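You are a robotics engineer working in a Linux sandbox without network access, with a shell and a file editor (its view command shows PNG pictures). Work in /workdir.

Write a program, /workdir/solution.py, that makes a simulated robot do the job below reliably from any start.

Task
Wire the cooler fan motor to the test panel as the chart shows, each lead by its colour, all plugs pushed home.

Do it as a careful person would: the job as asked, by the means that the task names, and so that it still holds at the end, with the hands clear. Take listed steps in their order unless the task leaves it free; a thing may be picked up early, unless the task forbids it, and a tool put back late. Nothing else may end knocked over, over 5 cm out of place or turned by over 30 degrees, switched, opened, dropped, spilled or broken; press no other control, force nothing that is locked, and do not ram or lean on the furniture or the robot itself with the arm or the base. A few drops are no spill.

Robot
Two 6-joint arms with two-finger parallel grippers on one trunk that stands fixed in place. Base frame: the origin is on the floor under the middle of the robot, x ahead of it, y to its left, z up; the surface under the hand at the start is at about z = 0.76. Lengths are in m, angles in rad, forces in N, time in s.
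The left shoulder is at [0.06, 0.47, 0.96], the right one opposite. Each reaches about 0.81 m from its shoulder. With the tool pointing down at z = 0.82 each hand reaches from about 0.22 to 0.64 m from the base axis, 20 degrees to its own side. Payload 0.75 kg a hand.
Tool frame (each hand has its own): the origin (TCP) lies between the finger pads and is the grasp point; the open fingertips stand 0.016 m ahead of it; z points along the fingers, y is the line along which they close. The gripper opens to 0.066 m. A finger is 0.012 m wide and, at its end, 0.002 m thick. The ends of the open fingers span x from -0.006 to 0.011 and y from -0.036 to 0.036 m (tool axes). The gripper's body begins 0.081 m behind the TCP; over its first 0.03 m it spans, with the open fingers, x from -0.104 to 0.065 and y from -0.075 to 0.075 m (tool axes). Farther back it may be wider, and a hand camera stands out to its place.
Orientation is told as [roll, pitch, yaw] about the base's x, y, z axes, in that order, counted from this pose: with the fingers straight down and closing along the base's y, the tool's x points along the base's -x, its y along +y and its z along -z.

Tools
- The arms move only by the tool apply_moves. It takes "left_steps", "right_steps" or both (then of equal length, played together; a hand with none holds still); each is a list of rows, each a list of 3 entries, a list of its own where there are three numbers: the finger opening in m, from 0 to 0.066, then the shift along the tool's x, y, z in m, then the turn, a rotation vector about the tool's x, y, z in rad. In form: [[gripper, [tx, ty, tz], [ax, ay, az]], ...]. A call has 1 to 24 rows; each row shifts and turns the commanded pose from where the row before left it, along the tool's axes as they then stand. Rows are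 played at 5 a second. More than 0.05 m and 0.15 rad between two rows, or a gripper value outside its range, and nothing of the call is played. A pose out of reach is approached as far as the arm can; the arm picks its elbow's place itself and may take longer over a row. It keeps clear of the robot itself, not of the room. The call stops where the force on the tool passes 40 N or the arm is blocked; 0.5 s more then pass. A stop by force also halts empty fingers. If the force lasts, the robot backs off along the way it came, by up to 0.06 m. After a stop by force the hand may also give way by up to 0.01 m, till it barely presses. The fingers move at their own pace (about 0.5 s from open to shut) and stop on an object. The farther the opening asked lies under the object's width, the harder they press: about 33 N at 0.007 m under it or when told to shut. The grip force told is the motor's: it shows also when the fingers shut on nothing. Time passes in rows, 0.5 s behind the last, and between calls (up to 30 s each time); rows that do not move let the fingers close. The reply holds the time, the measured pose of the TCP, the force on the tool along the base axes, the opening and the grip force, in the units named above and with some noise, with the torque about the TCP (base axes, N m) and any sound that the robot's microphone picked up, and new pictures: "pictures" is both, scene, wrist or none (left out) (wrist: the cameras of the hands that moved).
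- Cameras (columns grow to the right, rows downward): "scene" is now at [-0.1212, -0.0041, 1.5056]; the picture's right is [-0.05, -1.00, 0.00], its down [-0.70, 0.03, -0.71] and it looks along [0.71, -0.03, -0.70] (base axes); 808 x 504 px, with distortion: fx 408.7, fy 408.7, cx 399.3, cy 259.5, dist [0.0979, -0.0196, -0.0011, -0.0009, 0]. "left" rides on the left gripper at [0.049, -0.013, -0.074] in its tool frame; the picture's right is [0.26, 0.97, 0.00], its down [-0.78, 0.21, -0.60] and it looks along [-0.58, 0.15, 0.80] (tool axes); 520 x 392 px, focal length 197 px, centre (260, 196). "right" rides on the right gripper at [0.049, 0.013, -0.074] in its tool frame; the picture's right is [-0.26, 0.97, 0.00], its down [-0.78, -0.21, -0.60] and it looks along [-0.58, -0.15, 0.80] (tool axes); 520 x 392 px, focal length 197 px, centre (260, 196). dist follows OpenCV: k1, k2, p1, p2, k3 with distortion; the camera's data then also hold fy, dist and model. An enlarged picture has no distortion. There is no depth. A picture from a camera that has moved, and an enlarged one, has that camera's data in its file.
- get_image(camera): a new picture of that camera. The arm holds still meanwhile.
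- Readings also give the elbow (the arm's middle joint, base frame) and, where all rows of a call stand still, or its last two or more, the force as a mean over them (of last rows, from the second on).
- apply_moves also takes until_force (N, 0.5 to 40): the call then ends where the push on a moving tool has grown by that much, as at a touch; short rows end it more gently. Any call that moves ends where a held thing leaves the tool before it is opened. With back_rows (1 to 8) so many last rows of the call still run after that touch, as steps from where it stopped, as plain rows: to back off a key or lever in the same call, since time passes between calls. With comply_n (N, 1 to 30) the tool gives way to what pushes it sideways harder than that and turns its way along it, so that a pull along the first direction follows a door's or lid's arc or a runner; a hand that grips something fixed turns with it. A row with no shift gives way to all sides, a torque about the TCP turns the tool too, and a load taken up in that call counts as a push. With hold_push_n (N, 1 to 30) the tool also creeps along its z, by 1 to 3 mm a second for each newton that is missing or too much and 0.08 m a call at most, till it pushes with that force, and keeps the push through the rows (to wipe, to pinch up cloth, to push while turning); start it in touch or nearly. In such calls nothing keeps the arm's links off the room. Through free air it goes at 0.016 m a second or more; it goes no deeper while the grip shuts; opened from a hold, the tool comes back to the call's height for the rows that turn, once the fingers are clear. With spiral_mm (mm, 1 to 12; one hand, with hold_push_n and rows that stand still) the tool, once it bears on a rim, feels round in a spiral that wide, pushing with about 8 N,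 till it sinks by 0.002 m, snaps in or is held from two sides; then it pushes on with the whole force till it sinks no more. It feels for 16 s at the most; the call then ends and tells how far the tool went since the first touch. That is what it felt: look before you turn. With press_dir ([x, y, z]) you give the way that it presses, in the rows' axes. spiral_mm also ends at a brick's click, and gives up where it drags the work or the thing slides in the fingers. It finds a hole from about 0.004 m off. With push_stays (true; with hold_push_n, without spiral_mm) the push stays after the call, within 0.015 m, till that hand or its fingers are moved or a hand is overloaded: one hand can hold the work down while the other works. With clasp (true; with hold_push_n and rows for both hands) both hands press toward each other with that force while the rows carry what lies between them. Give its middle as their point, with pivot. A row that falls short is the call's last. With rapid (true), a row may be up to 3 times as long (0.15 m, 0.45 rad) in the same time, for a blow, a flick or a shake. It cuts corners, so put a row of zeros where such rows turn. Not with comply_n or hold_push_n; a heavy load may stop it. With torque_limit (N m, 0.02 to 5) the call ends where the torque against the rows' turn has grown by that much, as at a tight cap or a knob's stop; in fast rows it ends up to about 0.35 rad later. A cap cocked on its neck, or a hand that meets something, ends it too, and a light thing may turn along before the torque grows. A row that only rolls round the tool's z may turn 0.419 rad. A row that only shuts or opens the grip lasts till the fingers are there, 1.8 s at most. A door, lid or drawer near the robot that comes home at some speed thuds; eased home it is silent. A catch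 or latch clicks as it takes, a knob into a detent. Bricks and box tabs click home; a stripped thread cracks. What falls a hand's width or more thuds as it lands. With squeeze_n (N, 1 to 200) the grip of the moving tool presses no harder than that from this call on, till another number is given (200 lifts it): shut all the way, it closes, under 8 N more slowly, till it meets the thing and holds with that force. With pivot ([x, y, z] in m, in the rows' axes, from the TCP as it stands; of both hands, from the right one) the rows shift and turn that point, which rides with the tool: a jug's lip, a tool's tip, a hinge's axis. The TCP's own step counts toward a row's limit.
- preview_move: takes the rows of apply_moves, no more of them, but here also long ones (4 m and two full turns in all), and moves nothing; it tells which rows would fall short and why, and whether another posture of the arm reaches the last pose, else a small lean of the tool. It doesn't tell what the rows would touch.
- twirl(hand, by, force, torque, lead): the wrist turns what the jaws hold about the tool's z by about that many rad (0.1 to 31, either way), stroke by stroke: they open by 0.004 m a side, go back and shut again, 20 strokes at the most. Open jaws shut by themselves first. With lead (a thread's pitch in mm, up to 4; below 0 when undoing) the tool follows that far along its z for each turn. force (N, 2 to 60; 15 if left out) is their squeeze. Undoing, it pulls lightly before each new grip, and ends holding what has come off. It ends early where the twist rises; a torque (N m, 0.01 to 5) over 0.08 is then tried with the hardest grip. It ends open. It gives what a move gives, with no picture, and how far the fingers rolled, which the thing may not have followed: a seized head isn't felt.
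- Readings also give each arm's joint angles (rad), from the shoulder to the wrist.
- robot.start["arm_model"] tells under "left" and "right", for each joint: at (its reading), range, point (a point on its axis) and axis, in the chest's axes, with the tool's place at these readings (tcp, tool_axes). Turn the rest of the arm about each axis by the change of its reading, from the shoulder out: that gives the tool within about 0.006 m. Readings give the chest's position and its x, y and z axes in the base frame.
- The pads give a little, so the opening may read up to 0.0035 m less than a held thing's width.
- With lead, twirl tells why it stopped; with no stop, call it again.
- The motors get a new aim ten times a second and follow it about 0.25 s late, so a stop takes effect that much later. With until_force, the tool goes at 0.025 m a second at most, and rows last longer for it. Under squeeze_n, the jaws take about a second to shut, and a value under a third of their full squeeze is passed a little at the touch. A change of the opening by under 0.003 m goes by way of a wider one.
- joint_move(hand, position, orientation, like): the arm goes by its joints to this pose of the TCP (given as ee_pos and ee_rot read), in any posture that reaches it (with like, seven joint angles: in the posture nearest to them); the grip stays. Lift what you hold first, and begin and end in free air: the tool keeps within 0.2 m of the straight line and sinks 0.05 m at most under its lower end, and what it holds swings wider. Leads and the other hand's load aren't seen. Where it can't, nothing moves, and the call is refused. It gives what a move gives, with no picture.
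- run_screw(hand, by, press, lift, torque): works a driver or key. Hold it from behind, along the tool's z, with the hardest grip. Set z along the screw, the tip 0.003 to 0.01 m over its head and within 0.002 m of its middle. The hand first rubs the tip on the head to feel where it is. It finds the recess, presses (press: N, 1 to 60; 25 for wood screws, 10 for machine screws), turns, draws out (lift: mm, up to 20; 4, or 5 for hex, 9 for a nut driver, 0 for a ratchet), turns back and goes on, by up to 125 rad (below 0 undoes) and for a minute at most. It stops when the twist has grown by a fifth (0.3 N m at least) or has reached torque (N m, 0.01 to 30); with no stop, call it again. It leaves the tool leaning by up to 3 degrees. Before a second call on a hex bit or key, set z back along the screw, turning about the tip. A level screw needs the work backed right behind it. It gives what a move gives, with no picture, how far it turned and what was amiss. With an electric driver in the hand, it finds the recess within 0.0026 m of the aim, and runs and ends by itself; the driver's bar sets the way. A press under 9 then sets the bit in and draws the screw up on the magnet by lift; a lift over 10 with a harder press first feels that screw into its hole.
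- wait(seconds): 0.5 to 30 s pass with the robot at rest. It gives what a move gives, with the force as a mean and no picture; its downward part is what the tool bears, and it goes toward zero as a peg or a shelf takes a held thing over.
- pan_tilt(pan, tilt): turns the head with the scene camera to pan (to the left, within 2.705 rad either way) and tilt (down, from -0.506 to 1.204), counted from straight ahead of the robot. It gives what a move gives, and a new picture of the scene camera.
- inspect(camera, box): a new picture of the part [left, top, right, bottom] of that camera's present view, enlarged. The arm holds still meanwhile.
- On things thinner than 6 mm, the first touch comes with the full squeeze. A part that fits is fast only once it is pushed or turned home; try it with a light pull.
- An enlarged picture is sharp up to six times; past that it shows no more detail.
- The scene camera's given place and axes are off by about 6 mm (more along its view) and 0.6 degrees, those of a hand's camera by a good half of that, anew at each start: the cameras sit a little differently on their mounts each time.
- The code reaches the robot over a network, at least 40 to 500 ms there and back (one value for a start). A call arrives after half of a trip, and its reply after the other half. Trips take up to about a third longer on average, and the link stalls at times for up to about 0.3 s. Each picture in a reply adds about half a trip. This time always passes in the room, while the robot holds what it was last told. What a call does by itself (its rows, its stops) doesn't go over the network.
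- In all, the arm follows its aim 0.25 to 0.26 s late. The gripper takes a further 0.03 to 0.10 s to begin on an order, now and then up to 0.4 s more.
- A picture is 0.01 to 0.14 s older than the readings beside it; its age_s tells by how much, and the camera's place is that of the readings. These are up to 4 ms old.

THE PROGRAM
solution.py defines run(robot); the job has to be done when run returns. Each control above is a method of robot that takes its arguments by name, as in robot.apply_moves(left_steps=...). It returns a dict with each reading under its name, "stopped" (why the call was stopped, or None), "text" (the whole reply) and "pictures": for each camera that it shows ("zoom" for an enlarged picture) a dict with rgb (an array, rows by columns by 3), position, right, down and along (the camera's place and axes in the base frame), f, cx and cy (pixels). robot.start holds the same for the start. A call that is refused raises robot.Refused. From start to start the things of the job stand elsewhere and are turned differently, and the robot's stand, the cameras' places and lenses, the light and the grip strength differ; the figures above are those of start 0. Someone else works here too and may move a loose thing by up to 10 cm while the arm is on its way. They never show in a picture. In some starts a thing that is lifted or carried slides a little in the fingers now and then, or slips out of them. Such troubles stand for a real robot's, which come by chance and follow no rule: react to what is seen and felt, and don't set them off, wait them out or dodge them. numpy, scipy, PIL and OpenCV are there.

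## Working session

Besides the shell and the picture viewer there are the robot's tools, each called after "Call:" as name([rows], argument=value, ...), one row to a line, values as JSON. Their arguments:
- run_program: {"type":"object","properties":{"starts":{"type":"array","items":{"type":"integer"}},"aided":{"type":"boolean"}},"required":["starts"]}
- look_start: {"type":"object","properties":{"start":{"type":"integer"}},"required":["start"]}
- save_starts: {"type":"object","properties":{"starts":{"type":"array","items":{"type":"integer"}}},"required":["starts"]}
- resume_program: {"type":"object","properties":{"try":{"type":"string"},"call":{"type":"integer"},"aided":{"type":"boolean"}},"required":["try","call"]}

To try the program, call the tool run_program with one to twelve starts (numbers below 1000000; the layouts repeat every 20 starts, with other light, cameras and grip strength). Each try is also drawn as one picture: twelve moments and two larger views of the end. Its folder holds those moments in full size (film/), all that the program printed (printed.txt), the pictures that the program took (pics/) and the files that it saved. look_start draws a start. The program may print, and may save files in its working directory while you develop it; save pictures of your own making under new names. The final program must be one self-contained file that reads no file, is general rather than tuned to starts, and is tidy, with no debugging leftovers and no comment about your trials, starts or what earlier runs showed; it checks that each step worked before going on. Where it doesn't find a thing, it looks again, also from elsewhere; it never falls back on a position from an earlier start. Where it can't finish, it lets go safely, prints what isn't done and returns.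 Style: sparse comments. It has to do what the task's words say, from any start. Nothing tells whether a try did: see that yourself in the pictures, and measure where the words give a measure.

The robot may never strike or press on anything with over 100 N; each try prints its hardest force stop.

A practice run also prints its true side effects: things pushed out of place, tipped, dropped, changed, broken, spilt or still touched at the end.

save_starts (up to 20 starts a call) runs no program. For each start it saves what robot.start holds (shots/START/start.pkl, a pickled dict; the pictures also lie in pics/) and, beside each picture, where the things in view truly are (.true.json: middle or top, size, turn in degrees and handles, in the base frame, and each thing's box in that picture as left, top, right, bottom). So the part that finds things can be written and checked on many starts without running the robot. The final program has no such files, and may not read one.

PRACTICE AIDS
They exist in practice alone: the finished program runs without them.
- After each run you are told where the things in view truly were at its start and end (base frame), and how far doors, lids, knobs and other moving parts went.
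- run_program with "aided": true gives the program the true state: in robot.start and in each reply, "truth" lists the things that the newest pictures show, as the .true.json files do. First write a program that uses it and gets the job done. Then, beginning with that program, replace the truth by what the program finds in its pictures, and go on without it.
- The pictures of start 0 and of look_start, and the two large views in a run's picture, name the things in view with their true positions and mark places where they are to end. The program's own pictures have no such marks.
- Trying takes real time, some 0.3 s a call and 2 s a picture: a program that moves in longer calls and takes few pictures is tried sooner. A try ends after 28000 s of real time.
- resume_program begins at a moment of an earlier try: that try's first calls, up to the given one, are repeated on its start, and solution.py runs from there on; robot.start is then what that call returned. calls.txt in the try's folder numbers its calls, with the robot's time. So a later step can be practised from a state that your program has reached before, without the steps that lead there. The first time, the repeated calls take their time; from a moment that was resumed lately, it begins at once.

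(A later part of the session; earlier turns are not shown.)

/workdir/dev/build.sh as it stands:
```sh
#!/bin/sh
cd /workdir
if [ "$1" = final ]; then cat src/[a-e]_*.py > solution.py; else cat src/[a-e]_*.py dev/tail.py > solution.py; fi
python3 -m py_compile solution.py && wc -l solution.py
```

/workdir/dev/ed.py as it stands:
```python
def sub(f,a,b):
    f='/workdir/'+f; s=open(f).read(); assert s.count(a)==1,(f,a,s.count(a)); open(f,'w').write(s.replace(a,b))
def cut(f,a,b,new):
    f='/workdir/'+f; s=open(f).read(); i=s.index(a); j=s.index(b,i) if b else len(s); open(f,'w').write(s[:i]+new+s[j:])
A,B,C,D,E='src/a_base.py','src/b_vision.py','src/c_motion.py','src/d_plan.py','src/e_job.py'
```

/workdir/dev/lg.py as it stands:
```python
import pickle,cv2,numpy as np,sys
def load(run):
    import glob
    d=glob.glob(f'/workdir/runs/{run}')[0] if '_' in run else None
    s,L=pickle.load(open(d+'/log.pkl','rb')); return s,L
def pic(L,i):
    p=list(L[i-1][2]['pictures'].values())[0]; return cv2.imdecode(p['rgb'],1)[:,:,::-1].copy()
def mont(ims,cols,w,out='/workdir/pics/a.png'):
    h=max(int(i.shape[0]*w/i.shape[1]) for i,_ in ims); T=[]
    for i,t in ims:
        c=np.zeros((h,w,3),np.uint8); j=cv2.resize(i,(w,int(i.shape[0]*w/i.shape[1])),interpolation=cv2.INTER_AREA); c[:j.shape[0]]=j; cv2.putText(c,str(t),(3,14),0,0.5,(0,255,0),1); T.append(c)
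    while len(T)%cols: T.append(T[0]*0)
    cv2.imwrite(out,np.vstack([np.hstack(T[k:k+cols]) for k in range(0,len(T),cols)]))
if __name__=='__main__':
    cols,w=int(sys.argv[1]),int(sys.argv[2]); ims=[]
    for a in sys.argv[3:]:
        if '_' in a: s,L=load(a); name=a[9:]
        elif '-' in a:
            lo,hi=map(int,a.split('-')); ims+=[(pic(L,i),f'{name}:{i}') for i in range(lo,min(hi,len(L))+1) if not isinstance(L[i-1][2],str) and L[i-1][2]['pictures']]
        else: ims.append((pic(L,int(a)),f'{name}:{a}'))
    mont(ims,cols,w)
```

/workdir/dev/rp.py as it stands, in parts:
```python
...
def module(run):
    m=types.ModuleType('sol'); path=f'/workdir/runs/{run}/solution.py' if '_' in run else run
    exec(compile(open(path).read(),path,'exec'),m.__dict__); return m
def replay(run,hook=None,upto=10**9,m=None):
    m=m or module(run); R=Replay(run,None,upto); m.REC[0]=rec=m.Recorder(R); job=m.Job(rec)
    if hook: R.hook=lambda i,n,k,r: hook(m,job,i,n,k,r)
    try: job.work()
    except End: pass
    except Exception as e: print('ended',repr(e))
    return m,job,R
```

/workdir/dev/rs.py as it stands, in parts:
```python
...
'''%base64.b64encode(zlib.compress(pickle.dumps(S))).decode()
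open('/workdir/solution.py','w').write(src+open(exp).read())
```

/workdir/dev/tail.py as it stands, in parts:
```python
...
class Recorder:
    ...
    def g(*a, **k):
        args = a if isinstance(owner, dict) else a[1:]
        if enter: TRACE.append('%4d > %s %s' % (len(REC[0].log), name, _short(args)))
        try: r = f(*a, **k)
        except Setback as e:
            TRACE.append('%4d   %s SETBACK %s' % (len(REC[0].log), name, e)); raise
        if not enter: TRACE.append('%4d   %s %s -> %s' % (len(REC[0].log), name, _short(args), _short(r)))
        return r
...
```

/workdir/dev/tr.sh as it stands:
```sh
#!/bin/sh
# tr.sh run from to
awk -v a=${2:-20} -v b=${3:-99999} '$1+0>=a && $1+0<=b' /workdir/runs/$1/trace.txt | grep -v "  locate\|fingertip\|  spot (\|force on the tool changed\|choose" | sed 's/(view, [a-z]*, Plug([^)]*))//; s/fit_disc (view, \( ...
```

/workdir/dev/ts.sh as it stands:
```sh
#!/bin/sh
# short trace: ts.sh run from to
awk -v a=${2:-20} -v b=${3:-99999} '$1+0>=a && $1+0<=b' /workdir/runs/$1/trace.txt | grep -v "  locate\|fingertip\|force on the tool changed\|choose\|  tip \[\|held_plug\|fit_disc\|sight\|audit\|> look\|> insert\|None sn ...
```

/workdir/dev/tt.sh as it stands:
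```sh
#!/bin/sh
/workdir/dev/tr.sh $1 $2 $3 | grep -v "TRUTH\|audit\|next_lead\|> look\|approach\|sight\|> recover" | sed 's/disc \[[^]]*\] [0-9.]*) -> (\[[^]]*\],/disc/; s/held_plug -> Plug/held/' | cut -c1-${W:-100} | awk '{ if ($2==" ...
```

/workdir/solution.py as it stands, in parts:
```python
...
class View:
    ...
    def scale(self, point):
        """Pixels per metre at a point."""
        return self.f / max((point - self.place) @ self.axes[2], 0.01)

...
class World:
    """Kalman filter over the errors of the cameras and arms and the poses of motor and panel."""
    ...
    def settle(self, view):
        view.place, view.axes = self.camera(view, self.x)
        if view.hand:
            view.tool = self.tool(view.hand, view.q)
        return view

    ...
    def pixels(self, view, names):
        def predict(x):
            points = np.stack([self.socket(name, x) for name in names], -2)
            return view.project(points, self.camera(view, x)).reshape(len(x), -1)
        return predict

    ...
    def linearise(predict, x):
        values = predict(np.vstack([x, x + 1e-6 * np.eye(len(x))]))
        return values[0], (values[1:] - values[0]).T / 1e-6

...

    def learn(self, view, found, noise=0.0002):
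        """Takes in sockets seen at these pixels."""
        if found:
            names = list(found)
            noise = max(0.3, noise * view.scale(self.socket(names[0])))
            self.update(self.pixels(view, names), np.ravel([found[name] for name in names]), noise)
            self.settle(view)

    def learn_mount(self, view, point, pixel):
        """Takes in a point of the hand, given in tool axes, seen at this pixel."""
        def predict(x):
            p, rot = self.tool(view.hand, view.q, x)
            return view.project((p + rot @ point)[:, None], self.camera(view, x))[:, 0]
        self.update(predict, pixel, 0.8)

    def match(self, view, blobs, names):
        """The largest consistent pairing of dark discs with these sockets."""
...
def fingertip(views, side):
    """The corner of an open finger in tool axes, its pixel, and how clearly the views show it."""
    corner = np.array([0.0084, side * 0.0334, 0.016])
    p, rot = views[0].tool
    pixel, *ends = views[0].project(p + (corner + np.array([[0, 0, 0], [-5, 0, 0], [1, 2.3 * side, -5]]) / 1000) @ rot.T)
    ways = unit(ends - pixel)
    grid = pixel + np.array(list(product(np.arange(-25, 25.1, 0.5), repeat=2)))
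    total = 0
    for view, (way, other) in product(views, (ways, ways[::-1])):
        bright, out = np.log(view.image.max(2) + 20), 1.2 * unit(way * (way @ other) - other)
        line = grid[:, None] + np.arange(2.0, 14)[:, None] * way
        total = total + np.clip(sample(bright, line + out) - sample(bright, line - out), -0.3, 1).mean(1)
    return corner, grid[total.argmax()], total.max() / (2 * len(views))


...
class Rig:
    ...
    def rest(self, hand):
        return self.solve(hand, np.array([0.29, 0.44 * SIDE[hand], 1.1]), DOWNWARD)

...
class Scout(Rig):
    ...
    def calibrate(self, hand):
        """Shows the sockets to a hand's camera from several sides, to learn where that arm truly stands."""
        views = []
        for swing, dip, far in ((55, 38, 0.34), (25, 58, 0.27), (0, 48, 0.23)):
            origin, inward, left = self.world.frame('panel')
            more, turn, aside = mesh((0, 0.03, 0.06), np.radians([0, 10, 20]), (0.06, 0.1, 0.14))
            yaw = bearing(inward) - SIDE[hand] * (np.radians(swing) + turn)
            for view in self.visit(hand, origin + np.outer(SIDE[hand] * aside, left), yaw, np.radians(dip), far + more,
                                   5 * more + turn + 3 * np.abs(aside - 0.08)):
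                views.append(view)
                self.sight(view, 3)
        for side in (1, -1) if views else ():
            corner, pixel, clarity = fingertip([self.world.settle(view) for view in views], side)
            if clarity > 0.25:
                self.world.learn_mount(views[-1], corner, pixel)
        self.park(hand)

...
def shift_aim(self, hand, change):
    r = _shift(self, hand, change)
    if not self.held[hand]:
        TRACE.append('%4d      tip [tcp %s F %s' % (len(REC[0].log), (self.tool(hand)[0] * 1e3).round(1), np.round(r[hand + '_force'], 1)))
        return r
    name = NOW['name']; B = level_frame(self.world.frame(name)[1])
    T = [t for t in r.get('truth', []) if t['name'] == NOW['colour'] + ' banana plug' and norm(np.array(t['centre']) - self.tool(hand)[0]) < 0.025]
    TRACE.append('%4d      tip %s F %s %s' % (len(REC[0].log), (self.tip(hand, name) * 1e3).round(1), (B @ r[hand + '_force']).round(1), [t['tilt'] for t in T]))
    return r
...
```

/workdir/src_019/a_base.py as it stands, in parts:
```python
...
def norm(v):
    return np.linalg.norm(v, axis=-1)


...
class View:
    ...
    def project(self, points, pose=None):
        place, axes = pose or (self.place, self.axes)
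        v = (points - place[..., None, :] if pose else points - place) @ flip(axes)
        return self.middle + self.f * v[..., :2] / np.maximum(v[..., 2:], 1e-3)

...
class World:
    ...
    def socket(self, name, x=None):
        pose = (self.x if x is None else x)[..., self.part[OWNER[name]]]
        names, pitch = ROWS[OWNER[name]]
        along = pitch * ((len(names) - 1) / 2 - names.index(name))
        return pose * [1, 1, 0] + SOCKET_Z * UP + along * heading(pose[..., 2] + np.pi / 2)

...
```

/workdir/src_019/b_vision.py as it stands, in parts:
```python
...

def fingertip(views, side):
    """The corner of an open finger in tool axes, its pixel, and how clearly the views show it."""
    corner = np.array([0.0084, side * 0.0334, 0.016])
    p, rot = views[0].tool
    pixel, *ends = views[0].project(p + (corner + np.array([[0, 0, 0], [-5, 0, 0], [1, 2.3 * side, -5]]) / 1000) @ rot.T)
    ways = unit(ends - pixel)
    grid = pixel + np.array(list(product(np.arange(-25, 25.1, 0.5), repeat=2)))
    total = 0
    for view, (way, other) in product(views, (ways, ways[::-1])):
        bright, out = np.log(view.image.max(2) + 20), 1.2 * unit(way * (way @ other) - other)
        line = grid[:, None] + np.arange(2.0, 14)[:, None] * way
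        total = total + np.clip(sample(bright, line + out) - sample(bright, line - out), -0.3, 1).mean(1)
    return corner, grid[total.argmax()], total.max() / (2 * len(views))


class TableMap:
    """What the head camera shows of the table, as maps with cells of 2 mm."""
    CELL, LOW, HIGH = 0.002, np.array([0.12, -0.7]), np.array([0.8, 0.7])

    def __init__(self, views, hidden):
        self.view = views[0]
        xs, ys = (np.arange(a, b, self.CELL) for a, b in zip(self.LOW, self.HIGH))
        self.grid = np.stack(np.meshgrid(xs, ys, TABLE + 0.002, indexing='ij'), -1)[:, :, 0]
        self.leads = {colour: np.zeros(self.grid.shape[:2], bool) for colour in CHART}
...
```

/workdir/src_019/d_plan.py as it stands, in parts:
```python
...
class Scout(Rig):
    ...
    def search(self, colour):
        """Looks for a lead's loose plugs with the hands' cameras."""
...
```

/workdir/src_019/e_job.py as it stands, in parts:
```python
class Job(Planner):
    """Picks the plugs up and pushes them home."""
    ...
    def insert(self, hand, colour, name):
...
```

View /workdir/pics/a.png

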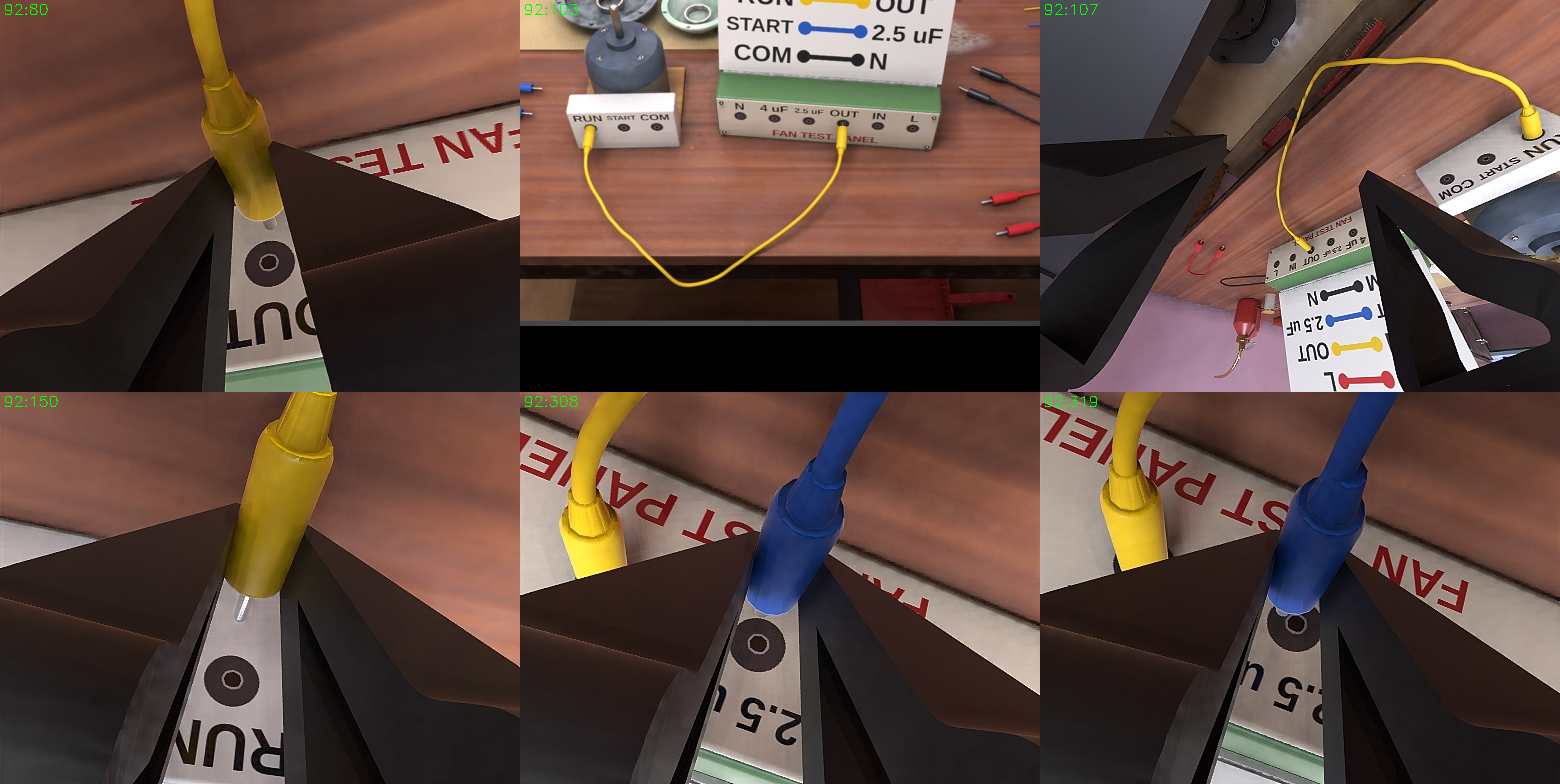

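```bash
cd /workdir; cat > dev/dp.py <<'EOF'
import glob,re,numpy as np
for f in sorted(glob.glob(sys_:='runs/%s_*/trace.txt'%__import__('sys').argv[1])):
    out={'l':[],'r':[]}; td=None
    for L in open(f):
        m=re.search(r'> pick \((\w+), Plan\(([\d.]+) (\w+)',L)
        if m: h=m[3][0]; pick=True; td=None
        m=re.search(r'touch_down .* -> ([-\d.]+)',L)
        if m and pick: td=float(m[1])*1e3
        m=re.search(r'held_plug .* -> Plug\(\[([^]]*)\],\[([^]]*)\]',L)
        if m and pick and td is not None:
            c=np.array(m[1].split(),float); a=np.array(m[2].split(),float); n=np.array([a[2],0,-a[0]])
            out[h].append('%+.0f/%.1f'%(td,n@(np.array([11,0,16])-c))); pick=False
    print(f.split('start')[1][:3],' L',' '.join(out['l']),' R',' '.join(out['r']))
EOF
python3 dev/dp.py 019; python3 dev/dp.py 018; grep -h fingertip runs/019_start92/trace.txt | cut -c1-200
```

```text
80/  L -0/7.3 -1/7.6 -1/5.4 -0/6.3  R -0/6.5 -1/6.3 -1/6.0 -1/7.4 -1/8.1
81/  L -2/8.0 -2/8.2 -2/6.9  R -1/8.3 -1/7.5 -1/5.5 -1/6.9 -1/7.6 -1/7.7
82/  L -0/7.8 -1/7.6 -2/7.1  R -2/6.9 -1/7.5 -1/5.9 -1/7.2 -1/7.1
87/  L +1/7.0 +1/5.3 +1/9.4  R -0/8.2 -1/7.7 -3/7.6 -2/7.7 -2/8.1
88/  L +1/6.9 -0/7.4 +1/5.4  R -2/7.1 -1/7.5 +3/3.3 +0/6.1 -2/6.4 -2/8.8
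91/  L -2/6.6 -1/6.8 +0/9.8  R -0/6.9 -1/6.5 -1/6.3 -1/8.1 -1/6.8
92/  L +3/0.6 +6/2.2 +6/3.9 +3/0.8 +4/3.2 +3/2.9  R +1/2.4 -3/7.4 -2/8.5 -2/8.4
97/  L +0/7.5 -2/7.8 +0/6.8 -1/7.8 -1/6.9  R -1/4.6 -0/8.0 -1/7.8
98/  L -2/7.2 -2/5.6 -1/7.6 -2/7.1  R -5/7.2 -2/6.0 -1/7.1 -2/7.0
99/  L -2/6.4 -2/7.4 -2/6.0  R -2/8.5 -1/6.8 -2/6.1 -1/6.8 -1/6.9
61/  L -2/7.2 -2/9.2 -2/7.3  R -3/8.4 -1/9.7 -2/8.0 -2/9.2
62/  L -1/6.5 -1/6.6 -2/9.8 -2/7.3  R -2/10.4 -1/6.2 -1/6.8 -2/4.7 -1/7.9 -1/6.9
63/  L -2/5.2 -1/7.7 -2/8.0 -1/8.1 -1/7.0  R -0/7.6 +0/10.7 -1/7.3
64/  L +0/7.0 -0/7.2 +0/10.7 -1/5.9  R +0/8.7 -1/7.7 -1/6.7 -1/7.3 -1/7.3
65/  L -1/5.6 -2/7.7 -1/6.4 -1/6.9  R +1/6.5 -2/7.7 -1/7.2 -2/8.4
69/  L -0/7.2 -1/8.5 +0/5.5 -1/5.9  R -3/7.7 -1/3.4 -1/8.9 -1/13.2
70/  L -1/6.6 -1/5.8 -2/7.1  R -1/8.6 +1/7.6 +1/5.1 -0/7.2 -1/7.5
76/  L -2/7.1 -2/7.5 -0/6.3 -1/5.8  R -0/7.1 -0/4.7 -3/7.4 -2/9.0 -2/7.9 -2/7.8
  12   fingertip ((view, view, view), 1) -> ([0.0084 0.0334 0.016 ], [341.555  177.4007], 0.37031147)
  12   fingertip ((view, view, view), -1) -> ([ 0.0084 -0.0334  0.016 ], [186.8874 133.0541], 0.9125311)
  19   fingertip ((view, view, view), 1) -> ([0.0084 0.0334 0.016 ], [320.5837 137.2949], 0.97107506)
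  19   fingertip ((view, view, view), -1) -> ([ 0.0084 -0.0334  0.016 ], [188.0024 170.3619], 0.94522756)
```

```bash
cd /workdir; cat > dev/ft.py <<'EOF'
import glob,re,numpy as np
for f in sorted(glob.glob('runs/01[689]_*/trace.txt')):
    v=[(np.array(m[1].split(),float),float(m[2])) for m in re.finditer(r'fingertip .*\], \[([^]]*)\], ([\d.]+)\)',open(f).read())]
    if len(v)==4: print(f.split('start')[1][:2],'  '.join('%.2f %.2f d(%.0f,%.0f)'%(v[k][1],v[k+1][1],*(v[k][0]-v[k+1][0])) for k in (0,2)),end=' | ')
    if len(v)==4 and (n:=globals().get('n',0)+1)%2==0: print()
EOF
python3 dev/ft.py; python3 - <<'EOF'
import sys; sys.path.insert(0,'/workdir/dev')
from lg import *
s,L=load('019_start92'); ims=[]
for i,(n,k,r) in enumerate(L[:13]):
    if n=='get_image':
        im=pic(L,i+1)[90:250,160:400]; im=cv2.resize(im,None,fx=3,fy=3,interpolation=cv2.INTER_CUBIC)
        for u,v in((341.555,177.4),(186.9,133.05)): cv2.circle(im,(int((u-160+.5)*3),int((v-90+.5)*3)),5,(0,255,0),1)
        ims.append((im,i+1))
mont(ims,3,520)
EOF
```

```text
41 0.68 0.61 d(139,36)  0.82 0.90 d(138,-34) | 42 0.75 0.87 d(138,33)  0.98 0.96 d(126,-31) | 
44 0.80 0.88 d(126,31)  0.85 0.85 d(126,-31) | 45 0.80 0.83 d(121,30)  0.94 0.97 d(132,-32) | 
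46 0.72 0.94 d(131,33)  0.90 0.93 d(122,-30) | 49 0.78 0.89 d(124,31)  0.92 0.93 d(121,-30) | 
50 0.79 0.87 d(133,33)  0.88 0.73 d(126,-32) | 53 0.79 0.95 d(135,34)  0.97 0.97 d(130,-33) | 
54 0.75 0.75 d(137,35)  0.83 0.92 d(134,-32) | 55 0.73 0.90 d(123,30)  0.96 0.89 d(125,-32) | 
56 0.56 0.79 d(127,32)  0.73 0.76 d(133,-34) | 61 0.85 0.68 d(125,32)  0.79 0.91 d(127,-32) | 
62 0.71 0.83 d(142,37)  0.85 0.79 d(136,-36) | 63 0.49 0.89 d(136,34)  0.84 0.79 d(133,-33) | 
64 0.65 0.60 d(137,36)  0.84 0.82 d(129,-33) | 65 0.83 0.86 d(139,35)  0.94 0.97 d(128,-33) | 
69 0.73 0.86 d(136,33)  0.86 0.96 d(131,-34) | 70 0.71 0.82 d(121,30)  0.92 0.81 d(129,-32) | 
76 0.72 0.91 d(131,33)  0.93 0.96 d(126,-32) | 80 0.66 0.70 d(126,32)  0.79 0.92 d(129,-31) | 
81 0.90 0.92 d(132,32)  0.88 0.95 d(134,-35) | 82 0.81 0.95 d(134,34)  0.95 0.86 d(135,-33) | 
87 0.81 0.94 d(119,30)  0.94 0.88 d(131,-31) | 88 0.77 0.86 d(126,32)  0.88 0.87 d(132,-32) | 
91 0.65 0.78 d(128,32)  0.92 0.82 d(120,-30) | 92 0.37 0.91 d(155,44)  0.97 0.95 d(133,-33) | 
97 0.77 0.86 d(136,33)  0.88 0.94 d(131,-34) | 98 0.54 0.70 d(121,30)  0.93 0.92 d(137,-35) | 
99 0.64 0.74 d(147,38)  0.94 0.87 d(131,-33) | 
```

View /workdir/pics/a.png

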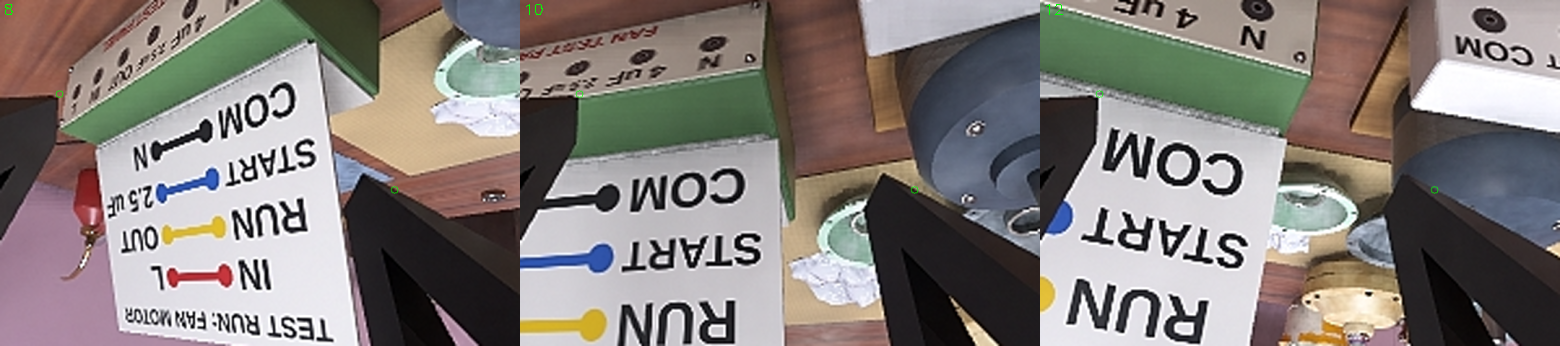

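```bash
cd /workdir; cat dev/rp.py | head -40
```

```text
import sys; sys.path.insert(0,'/workdir/dev')
from lg import *
import glob, types
class End(BaseException): pass
class Replay:
    class Refused(Exception): pass
    def __init__(s,run,hook=None,upto=10**9):
        s.start,s.L=load(run); s.i=0; s.hook=hook; s.upto=upto
    def __getattr__(s,name):
        def call(**k):
            if s.i>=min(len(s.L),s.upto): raise End
            n,kk,r=s.L[s.i]; s.i+=1
            if n!=name: print('replay diverged at',s.i,n,name); raise End
            if isinstance(r,str): raise s.Refused(r)
            r=dict(r,pictures={c:dict(p,rgb=cv2.imdecode(p['rgb'],1)) for c,p in r.get('pictures',{}).items()})
            if s.hook: s.hook(s.i,n,kk,r)
            return r
        return call
def module(run):
    m=types.ModuleType('sol'); path=f'/workdir/runs/{run}/solution.py' if '_' in run else run
    exec(compile(open(path).read(),path,'exec'),m.__dict__); return m
def replay(run,hook=None,upto=10**9,m=None):
    m=m or module(run); R=Replay(run,None,upto); m.REC[0]=rec=m.Recorder(R); job=m.Job(rec)
    if hook: R.hook=lambda i,n,k,r: hook(m,job,i,n,k,r)
    try: job.work()
    except End: pass
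    except Exception as e: print('ended',repr(e))
    return m,job,R
```

```bash
cd /workdir; cat > dev/ft2.py <<'EOF'
import sys,glob; sys.path.insert(0,'/workdir/dev')
from rp import *
for d in sorted(glob.glob('/workdir/runs/019_*'))+sorted(glob.glob('/workdir/runs/018_*')):
    run=d.split('/')[-1]; m=module(run); f=m.fingertip; o=[]
    src=open('/workdir/src/b_vision.py').read(); g=dict(m.__dict__); exec(src[src.index('def fingertip'):src.index('class TableMap')].replace('-25, 25.1','-40, 40.1'),g)
    def ft(views,side):
        c,px,cl=f(views,side); p,rot=views[0].tool; nom=views[0].project(p+rot@c); _,p2,c2=g['fingertip'](views,side)
        o.append('(%+3.0f,%+3.0f)%s'%(*(px-nom),'' if np.linalg.norm(p2-px)<1 else ' WIDE (%+.0f,%+.0f) %.2f'%(*(p2-nom),c2))); return c,px,cl
    m.fingertip=ft; m,job,R=replay(run,upto=22,m=m)
    print(run[-2:],' '.join(o),[(job.world.x[job.world.part[h,'mount']][:3]*1e3).round(0).tolist() for h in m.HANDS],flush=True)
EOF
python3 dev/ft2.py
```

```text
80 ( -4, +0) ( +2, +1) ( -2, +0) ( +2, -2) [[1.0, -1.0, -3.0], [1.0, -2.0, -2.0]]
81 ( +5, -4) ( +0, -0) ( +0, -4) ( +0, +2) [[-2.0, -2.0, -0.0], [-4.0, 1.0, 2.0]]
82 ( -4, +6) ( +1, -2) ( -1, +2) ( -3, +1) [[2.0, 4.0, 1.0], [-2.0, 1.0, 4.0]]
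87 ( +2, -2) ( +7, -1) ( +2, +2) ( +2, +0) [[5.0, -4.0, -9.0], [1.0, -2.0, -1.0]]
88 ( +6, -0) ( +4, -1) ( +2, +4) ( +2, -1) [[1.0, -4.0, -3.0], [2.0, -2.0, 1.0]]
91 ( +2, +0) ( +1, -2) ( -2, -3) ( +2, +1) [[1.0, -2.0, -0.0], [5.0, -1.0, -8.0]]
92 (-14,+12) WIDE (-28,+5) 0.78 (-22,-12) ( +0, +1) ( +4, -0) [[-7.0, -0.0, 14.0], [-2.0, 3.0, 2.0]]
97 ( -2, +4) ( -2, -2) ( -0, -5) ( +1, +0) [[-0.0, 2.0, 3.0], [-3.0, 2.0, -1.0]]
98 ( -8, +0) ( +6, +0) (+12, +2) ( +4, -0) [[5.0, -1.0, -10.0], [-3.0, -4.0, 2.0]]
99 ( -1, -0) ( -0, -3) ( +2, +1) ( +1, +1) [[-6.0, 7.0, 5.0], [-1.0, 0.0, -0.0]]
61 ( +2, -2) ( +0, -4) ( +2, -1) ( +1, +1) [[1.0, -7.0, -2.0], [3.0, -0.0, -1.0]]
62 ( -2, -4) ( +2, +1) ( +2, -2) ( +2, +0) [[-9.0, 3.0, 3.0], [-4.0, -3.0, 1.0]]
63 ( +4, -1) ( -6, -2) ( +7, +2) ( -0, +2) [[-5.0, -1.0, 2.0], [2.0, -1.0, 4.0]]
64 ( +4, -2) ( -2, -2) ( -2, -3) ( +5, +0) [[-6.0, -1.0, 2.0], [-3.0, -1.0, -4.0]]
65 ( +3, +2) ( +3, -2) ( -2, -2) ( +3, -0) [[0.0, 2.0, 5.0], [0.0, -1.0, -3.0]]
69 ( -4, +0) ( +2, +2) ( -2, -2) ( +2, -1) [[-1.0, 6.0, 2.0], [-1.0, -0.0, -1.0]]
70 ( -6, -2) ( +5, +0) ( -2, +2) ( +1, +2) [[5.0, 3.0, -7.0], [2.0, 1.0, 0.0]]
76 ( +4, -1) ( +1, -0) ( -1, +2) ( +2, +1) [[-1.0, -3.0, 1.0], [2.0, 2.0, -1.0]]
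```

```bash
cd /workdir; cat > /tmp/t.py <<'EOF'
import sys,glob; sys.path.insert(0,'/workdir/dev')
from rp import *
run='019_start92'; m=module(run); f=m.Job.sight; ims=[]
def sight(s,view,least):
    pre={n:view.project(s.world.socket(n)) for n in m.OWNER}
    r=f(s,view,least); w=s.world
    print(view.hand,{n:(r[n]-pre[n]).round(0).tolist() for n in r}); print('   res',[round(float(np.linalg.norm(view.project(w.socket(n))-r[n])),1) for n in r],'mount',(w.x[w.part[view.hand,'mount']]*1e3).round(0),'off',(w.x[w.part[view.hand,'offset']]*1e3).round(0),'scene',(w.x[w.part['scene']]*1e3).round(0))
    im=view.image.astype(np.uint8)[:,:,::-1].copy()
    for n in r: cv2.putText(im,n,tuple(int(v) for v in r[n]),0,0.4,(0,255,0),1)
    ims.append((im,view.hand)); return r
m.Job.sight=sight; replay(run,upto=22,m=m); mont(ims[:3],3,520)
EOF
python3 /tmp/t.py
```

```text
left {'N': [-2.0, -11.0], 'COM': [1.0, -14.0], '4 uF': [-2.0, -7.0], '2.5 uF': [-2.0, -5.0], 'OUT': [-2.0, -3.0]}
   res [2.2, 1.0, 0.7, 0.5, 1.4] mount [-1. -7. -1. -5.  2.  0.] off [ 15.  -8.   6. -74. -62.  12.] scene [ 10.   8.   2.  10.  -3. -14.]
left {'4 uF': [-8.0, 5.0], '2.5 uF': [-8.0, 6.0], 'OUT': [-8.0, 7.0], 'IN': [-8.0, 8.0], 'N': [-7.0, 3.0], 'L': [-6.0, 8.0]}
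   res [0.1, 0.3, 0.3, 0.6, 0.4, 0.7] mount [-7. -6.  2. -8. -4.  1.] off [  9.  -8.  14. -51. -54. -23.] scene [ 10.   5.   4.   7.   0. -14.]
left {'RUN': [5.0, -1.0], 'START': [3.0, -2.0], 'COM': [2.0, -2.0], 'N': [-3.0, -0.0], '4 uF': [-4.0, -0.0], 'OUT': [-8.0, -1.0], '2.5 uF': [-6.0, -0.0], 'IN': [-10.0, -1.0]}
   res [0.0, 0.1, 0.2, 0.2, 0.2, 0.3, 0.2, 0.2] mount [ -8. -10.   4.  -4.  -6.   2.] off [ -4.  -8.  15. -30. -50. -45.] scene [  7.   3.   4.   6.   0. -13.]
right {'IN': [8.0, -3.0], 'OUT': [7.0, -1.0], 'L': [8.0, -6.0]}
   res [0.1, 0.1, 0.2] mount [-1.  0.  3.  1.  1. -0.] off [  1.  12.  -2. -34. -22. -17.] scene [ 12.  10.  -1.   4.  -7. -22.]
right {'OUT': [7.0, -2.0], 'IN': [7.0, -2.0], 'L': [7.0, -2.0], '4 uF': [8.0, -2.0], 'N': [9.0, -2.0], '2.5 uF': [8.0, -2.0], 'COM': [13.0, -3.0]}
   res [0.0, 0.1, 0.1, 0.2, 0.2, 0.2, 0.2] mount [-3. -0.  3.  3. -0. -0.] off [ -4.  12.  -8. -40.   1. -10.] scene [ 11.  10.  -2.   5.  -8. -22.]
right {'4 uF': [15.0, -8.0], '2.5 uF': [11.0, -7.0], 'OUT': [8.0, -6.0], 'IN': [6.0, -5.0], 'L': [4.0, -4.0]}
   res [0.0, 0.0, 0.2, 0.1, 0.1] mount [-3.  3.  4.  1. -1. -1.] off [-19.  10. -10. -23.  15. -29.] scene [  9.  10.  -1.   5.  -6. -25.]
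```

View /workdir/pics/a.png

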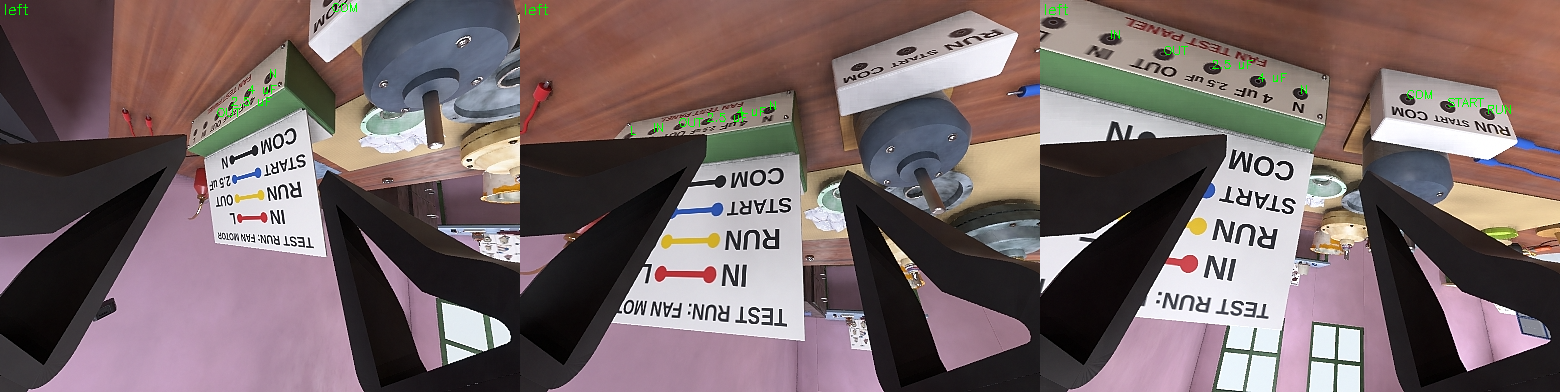

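```bash
cd /workdir; cat > /tmp/e.py <<'EOF'
from ed import *
cut(A,"    def learn(self, view, found","    def learn_mount",'''    def learn(self, view, found, noise=0.0002):
        """Takes in sockets seen at these pixels, less those that do not fit with the rest."""
        names, before = list(found), (self.x, self.cov)
        while names:
            spread = max(0.3, noise * view.scale(self.socket(names[0])))
            predict, seen = self.pixels(view, names), np.ravel([found[name] for name in names])
            self.update(predict, seen, spread)
            value, jac = self.linearise(predict, self.x)
            misfit = (seen - value) ** 2 / (spread ** 2 - np.sum(jac @ self.cov * jac, 1))
            if len(names) < 4 or misfit.max() < 20:
                break
            names.pop(misfit.argmax() // 2)
            self.x, self.cov = before
        self.settle(view)

''')
sub(B,"np.arange(-25, 25.1, 0.5)","np.arange(-32, 32.1, 0.5)")
sub(D,"clarity > 0.25","clarity > 0.42")
EOF
PYTHONPATH=dev python3 /tmp/e.py; dev/build.sh; cat > dev/ft3.py <<'EOF'
import sys,glob; sys.path.insert(0,'/workdir/dev')
from rp import *
for d in sorted(glob.glob('/workdir/runs/019_*'))+sorted(glob.glob('/workdir/runs/018_*')):
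    run=d.split('/')[-1]; m=module('/workdir/solution.py'); f=m.fingertip; o=[]; up=m.World.update; ln=m.World.learn; N=[0]
    def ft(views,side):
        c,px,cl=f(views,side); p,rot=views[0].tool; nom=views[0].project(p+rot@c)
        o.append('(%+3.0f,%+3.0f)'%(*(px-nom),)); return c,px,cl
    def update(s,*a): N[0]+=1; up(s,*a)
    def learn(s,view,found,*a):
        N[0]=0; ln(s,view,found,*a)
        if N[0]>1: o.append('[%s -%d/%d]'%(view.hand,N[0]-1,len(found)))
    m.World.update=update; m.World.learn=learn
    m.fingertip=ft; m,job,R=replay(run,upto=22,m=m)
    print(run[-2:],' '.join(o),[(job.world.x[job.world.part[h,'mount']][:3]*1e3).round(0).tolist() for h in m.HANDS],flush=True)
EOF
python3 dev/ft3.py | grep -v diverged; dev/tt.sh 019_start82 392 422 | sed 's/tip \[tcp//g'
```

```text
1800 solution.py
80 ( -4, +0) ( +2, +1) ( -2, +0) ( +2, -2) [[1.0, -1.0, -3.0], [1.0, -2.0, -2.0]]
81 ( +5, -4) ( +0, -0) ( +0, -4) ( +0, +2) [[-2.0, -2.0, -0.0], [-4.0, 1.0, 2.0]]
82 ( -4, +6) ( +1, -2) ( -1, +2) ( -3, +1) [[2.0, 4.0, 1.0], [-2.0, 1.0, 4.0]]
87 ( +2, -2) ( +7, -1) ( +2, +2) ( +2, +0) [[5.0, -4.0, -9.0], [1.0, -2.0, -1.0]]
88 ( +6, -0) ( +4, -1) ( +2, +4) ( +2, -1) [[1.0, -4.0, -3.0], [2.0, -2.0, 1.0]]
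91 ( +2, +0) ( +1, -2) ( -2, -3) ( +2, +1) [[1.0, -2.0, -0.0], [5.0, -1.0, -8.0]]
92 [left -1/5] ( -1, -4) ( -4, -2) ( -1, +1) ( +2, +0) [[-4.0, 4.0, 4.0], [-2.0, 3.0, 1.0]]
97 ( -2, +4) ( -2, -2) ( -0, -5) ( +1, +0) [[-0.0, 2.0, 3.0], [-3.0, 2.0, -1.0]]
98 ( -8, +0) ( +6, +0) (+12, +2) ( +4, -0) [[5.0, -1.0, -10.0], [-3.0, -4.0, 2.0]]
99 ( -1, -0) ( -0, -3) ( +2, +1) ( +1, +1) [[-6.0, 7.0, 5.0], [-1.0, 0.0, -0.0]]
61 ( +2, -2) ( +0, -4) ( +2, -1) ( +1, +1) [[1.0, -7.0, -2.0], [3.0, -0.0, -1.0]]
62 ( -2, -4) ( +2, +1) ( +2, -2) ( +2, +0) [[-9.0, 3.0, 3.0], [-4.0, -3.0, 1.0]]
63 ( +4, -1) ( -6, -2) ( +7, +2) ( -0, +2) [[-5.0, -1.0, 2.0], [2.0, -1.0, 4.0]]
64 ( +4, -2) ( -2, -2) ( -2, -3) ( +5, +0) [[-6.0, -1.0, 2.0], [-3.0, -1.0, -4.0]]
65 ( +3, +2) ( +3, -2) ( -2, -2) ( +3, -0) [[0.0, 2.0, 5.0], [0.0, -1.0, -3.0]]
69 ( -4, +0) ( +2, +2) ( -2, -2) ( +2, -1) [[-1.0, 6.0, 2.0], [-1.0, -0.0, -1.0]]
70 ( -6, -2) ( +5, +0) ( -2, +2) ( +1, +2) [[5.0, 3.0, -7.0], [2.0, 1.0, 0.0]]
76 ( +4, -1) ( +1, -0) ( -1, +2) ( +2, +1) [[-1.0, -3.0, 1.0], [2.0, 2.0, -1.0]]
 393 UNITS coo(412,147|-88)
 393 LEAD red (180,-189,50) (187,-221,33) (291,-188,42) (292,-146,42)
 393 LEAD yel (221,-71,22) (225,146,20) (291,-104,42) (309,183,42)
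 393 LEAD blu (163,24,-12) (172,77,-7) (292,-62,42) (310,143,42)
 393 LEAD bla (174,92,0) (176,49,-1) (293,22,42) (312,103,42)
 393 socketed (view, COM) -> Plug([338. 103.2 802. ],[1. 0.03 0. ],0.87)
 393 socketed (view, COM) -> Plug([338.1 103.3 802. ],[1. 0.03 0. ],0.89)
 393 > make_room (panel)
 396  [303.3 -206.3 822.3] F [-3.5 -3.5 3.7]  397  [305.9 -204.8 822.9] F [-2.6 -3.9 3.3]  398  [308.8 -205.7 822.9] F [-1.4 -2. 3.3] 
 399  [311.3 -206.9 822.8] F [-3.2 -4.3 3. ]  400  [314.1 -206.9 822.8] F [-2.4 -4.1 2.4]  401  [316.8 -206.7 822.2] F [-4.6 -3.7 3.7] 
 402  [317. -204.7 822.1] F [-7.1 -4.9 4.5]  403  [317.1 -204.2 821.8] F [-8.5 -1.8 3. ]  404  [317. -204.2 821.6] F [-11.4 -6.4 6.5] 
 405  [317. -204. 821.6] F [-15. -7.2 6.1]  406  [317.1 -203.9 821.3] F [-16.9 -4.4 7.4]  407  [317.3 -203.9 821.3] F [-19.1 -4.8 5.9] 
 408  [319.9 -204.7 821.8] F [-19.7 -6. 3.9]  409  [322.6 -205.6 821.6] F [-20.4 -4.7 7. ]  410  [325.1 -206.4 821.5] F [-19.9 -5.9 7.4] 
 411  [329.2 -207.2 821.4] F [-22.8 -7. 11.5]  412  [332.2 -207.6 821.5] F [-22.2 -6.4 6.9]  413  [335.5 -207.9 821.1] F [-19.5 -6.2 6.2] 
 414  [338.1 -208.5 820.9] F [-19.7 -5.1 6.7]  415  [341.7 -209.2 821.2] F [-21.2 -6.7 7.2] 
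 416 ! stopped in row 2 (right hand): the force on the tool passed its limit at 40 N (the readings a
 416  [343.2 -212.1 820.1] F [-2.5 -2.7 1.6]  417  [343.2 -210.3 819.3] F [-3.4 -0.4 5.3] 
 422 UNITS coo(412,147|-88)
 422 LEAD red (196,-208,24) (205,-233,12) (311,-159,42) (317,-201,42)
 422 LEAD yel (230,146,22) (241,-92,28) (304,-117,42) (309,183,42)
 422 LEAD blu (172,12,-7) (185,71,0) (300,-76,42) (310,143,42)
 422 LEAD bla (174,83,0) (179,35,1) (290,7,42) (312,103,42)
 422 socketed (view, COM) -> Plug([338.2 104.2 802. ],[1. 0.03 0. ],0.87)
 422 socketed (view, COM) -> Plug([338.2 104.2 802. ],[1. 0.03 0. ],0.89)
```

```bash
cd /workdir; W=130 dev/ts.sh 019_start88 62 90 | head -12; W=130 dev/ts.sh 019_start91 160 195; W=130 dev/ts.sh 019_start98 140 170; python3 dev/lg.py 3 520 019_start88 69 019_start91 172 019_start98 149
```

```text
 66 next_lead () -> yellow
 66 > pick (yellow, 1.5 right t26 s12 [386.3 -38.5 765.8],[0.28 -0.96 -0. ],0.96) OUT))
 72 td -> 0.0177
 78 next_lead () -> yellow
 78 > pick (yellow, 3.1 right t26 s24 [386.3 -38.5 765.8],[0.28 -0.96 -0. ],0.96) OUT))
 83 td -> -0.0016
 160 push (left, START, 0.0000, 0.0003) -> True
 166 next_lead () -> blue
 166 > pick (blue, 1.1 right t26 s0 [338.7 -99. 765.9],[0.47 -0.88 -0. ],0.67) 2.5 uF))
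 170 STRAYS 380 blocking 0 t>=10 h 16-40
 176 td -> 0.0119
 182 next_lead () -> blue
 182 > pick (blue, 0.3 right t26 s0 [351.4 -84.3 765.8],[0.56 -0.83 -0. ],0.99) 2.5 uF))
 188 td -> -0.0007
 145 next_lead () -> blue
 145 > pick (blue, 0.4 right t26 s0 [320.7 -46. 765.8],[0.63 -0.78 -0. ],1.00) 2.5 uF))
 152 td -> 0.0080
 159 next_lead () -> blue
 159 > pick (blue, 1.0 left t31 s0 [320.6 -46.1 765.8],[0.63 -0.78 -0. ],1.00) 2.5 uF))
 165 td -> -0.0010Traceback (most recent call last):
  File "/workdir/dev/lg.py", line 20, in <module>
    else: ims.append((pic(L,int(a)),f'{name}:{a}'))
                      ~~~^^^^^^^^^^
  File "/workdir/dev/lg.py", line 7, in pic
    p=list(L[i-1][2]['pictures'].values())[0]; return cv2.imdecode(p['rgb'],1)[:,:,::-1].copy()
      ~~~~~~~~~~~~~~~~~~~~~~~~~~~~~~~~~~~~^^^
IndexError: list index out of range
```

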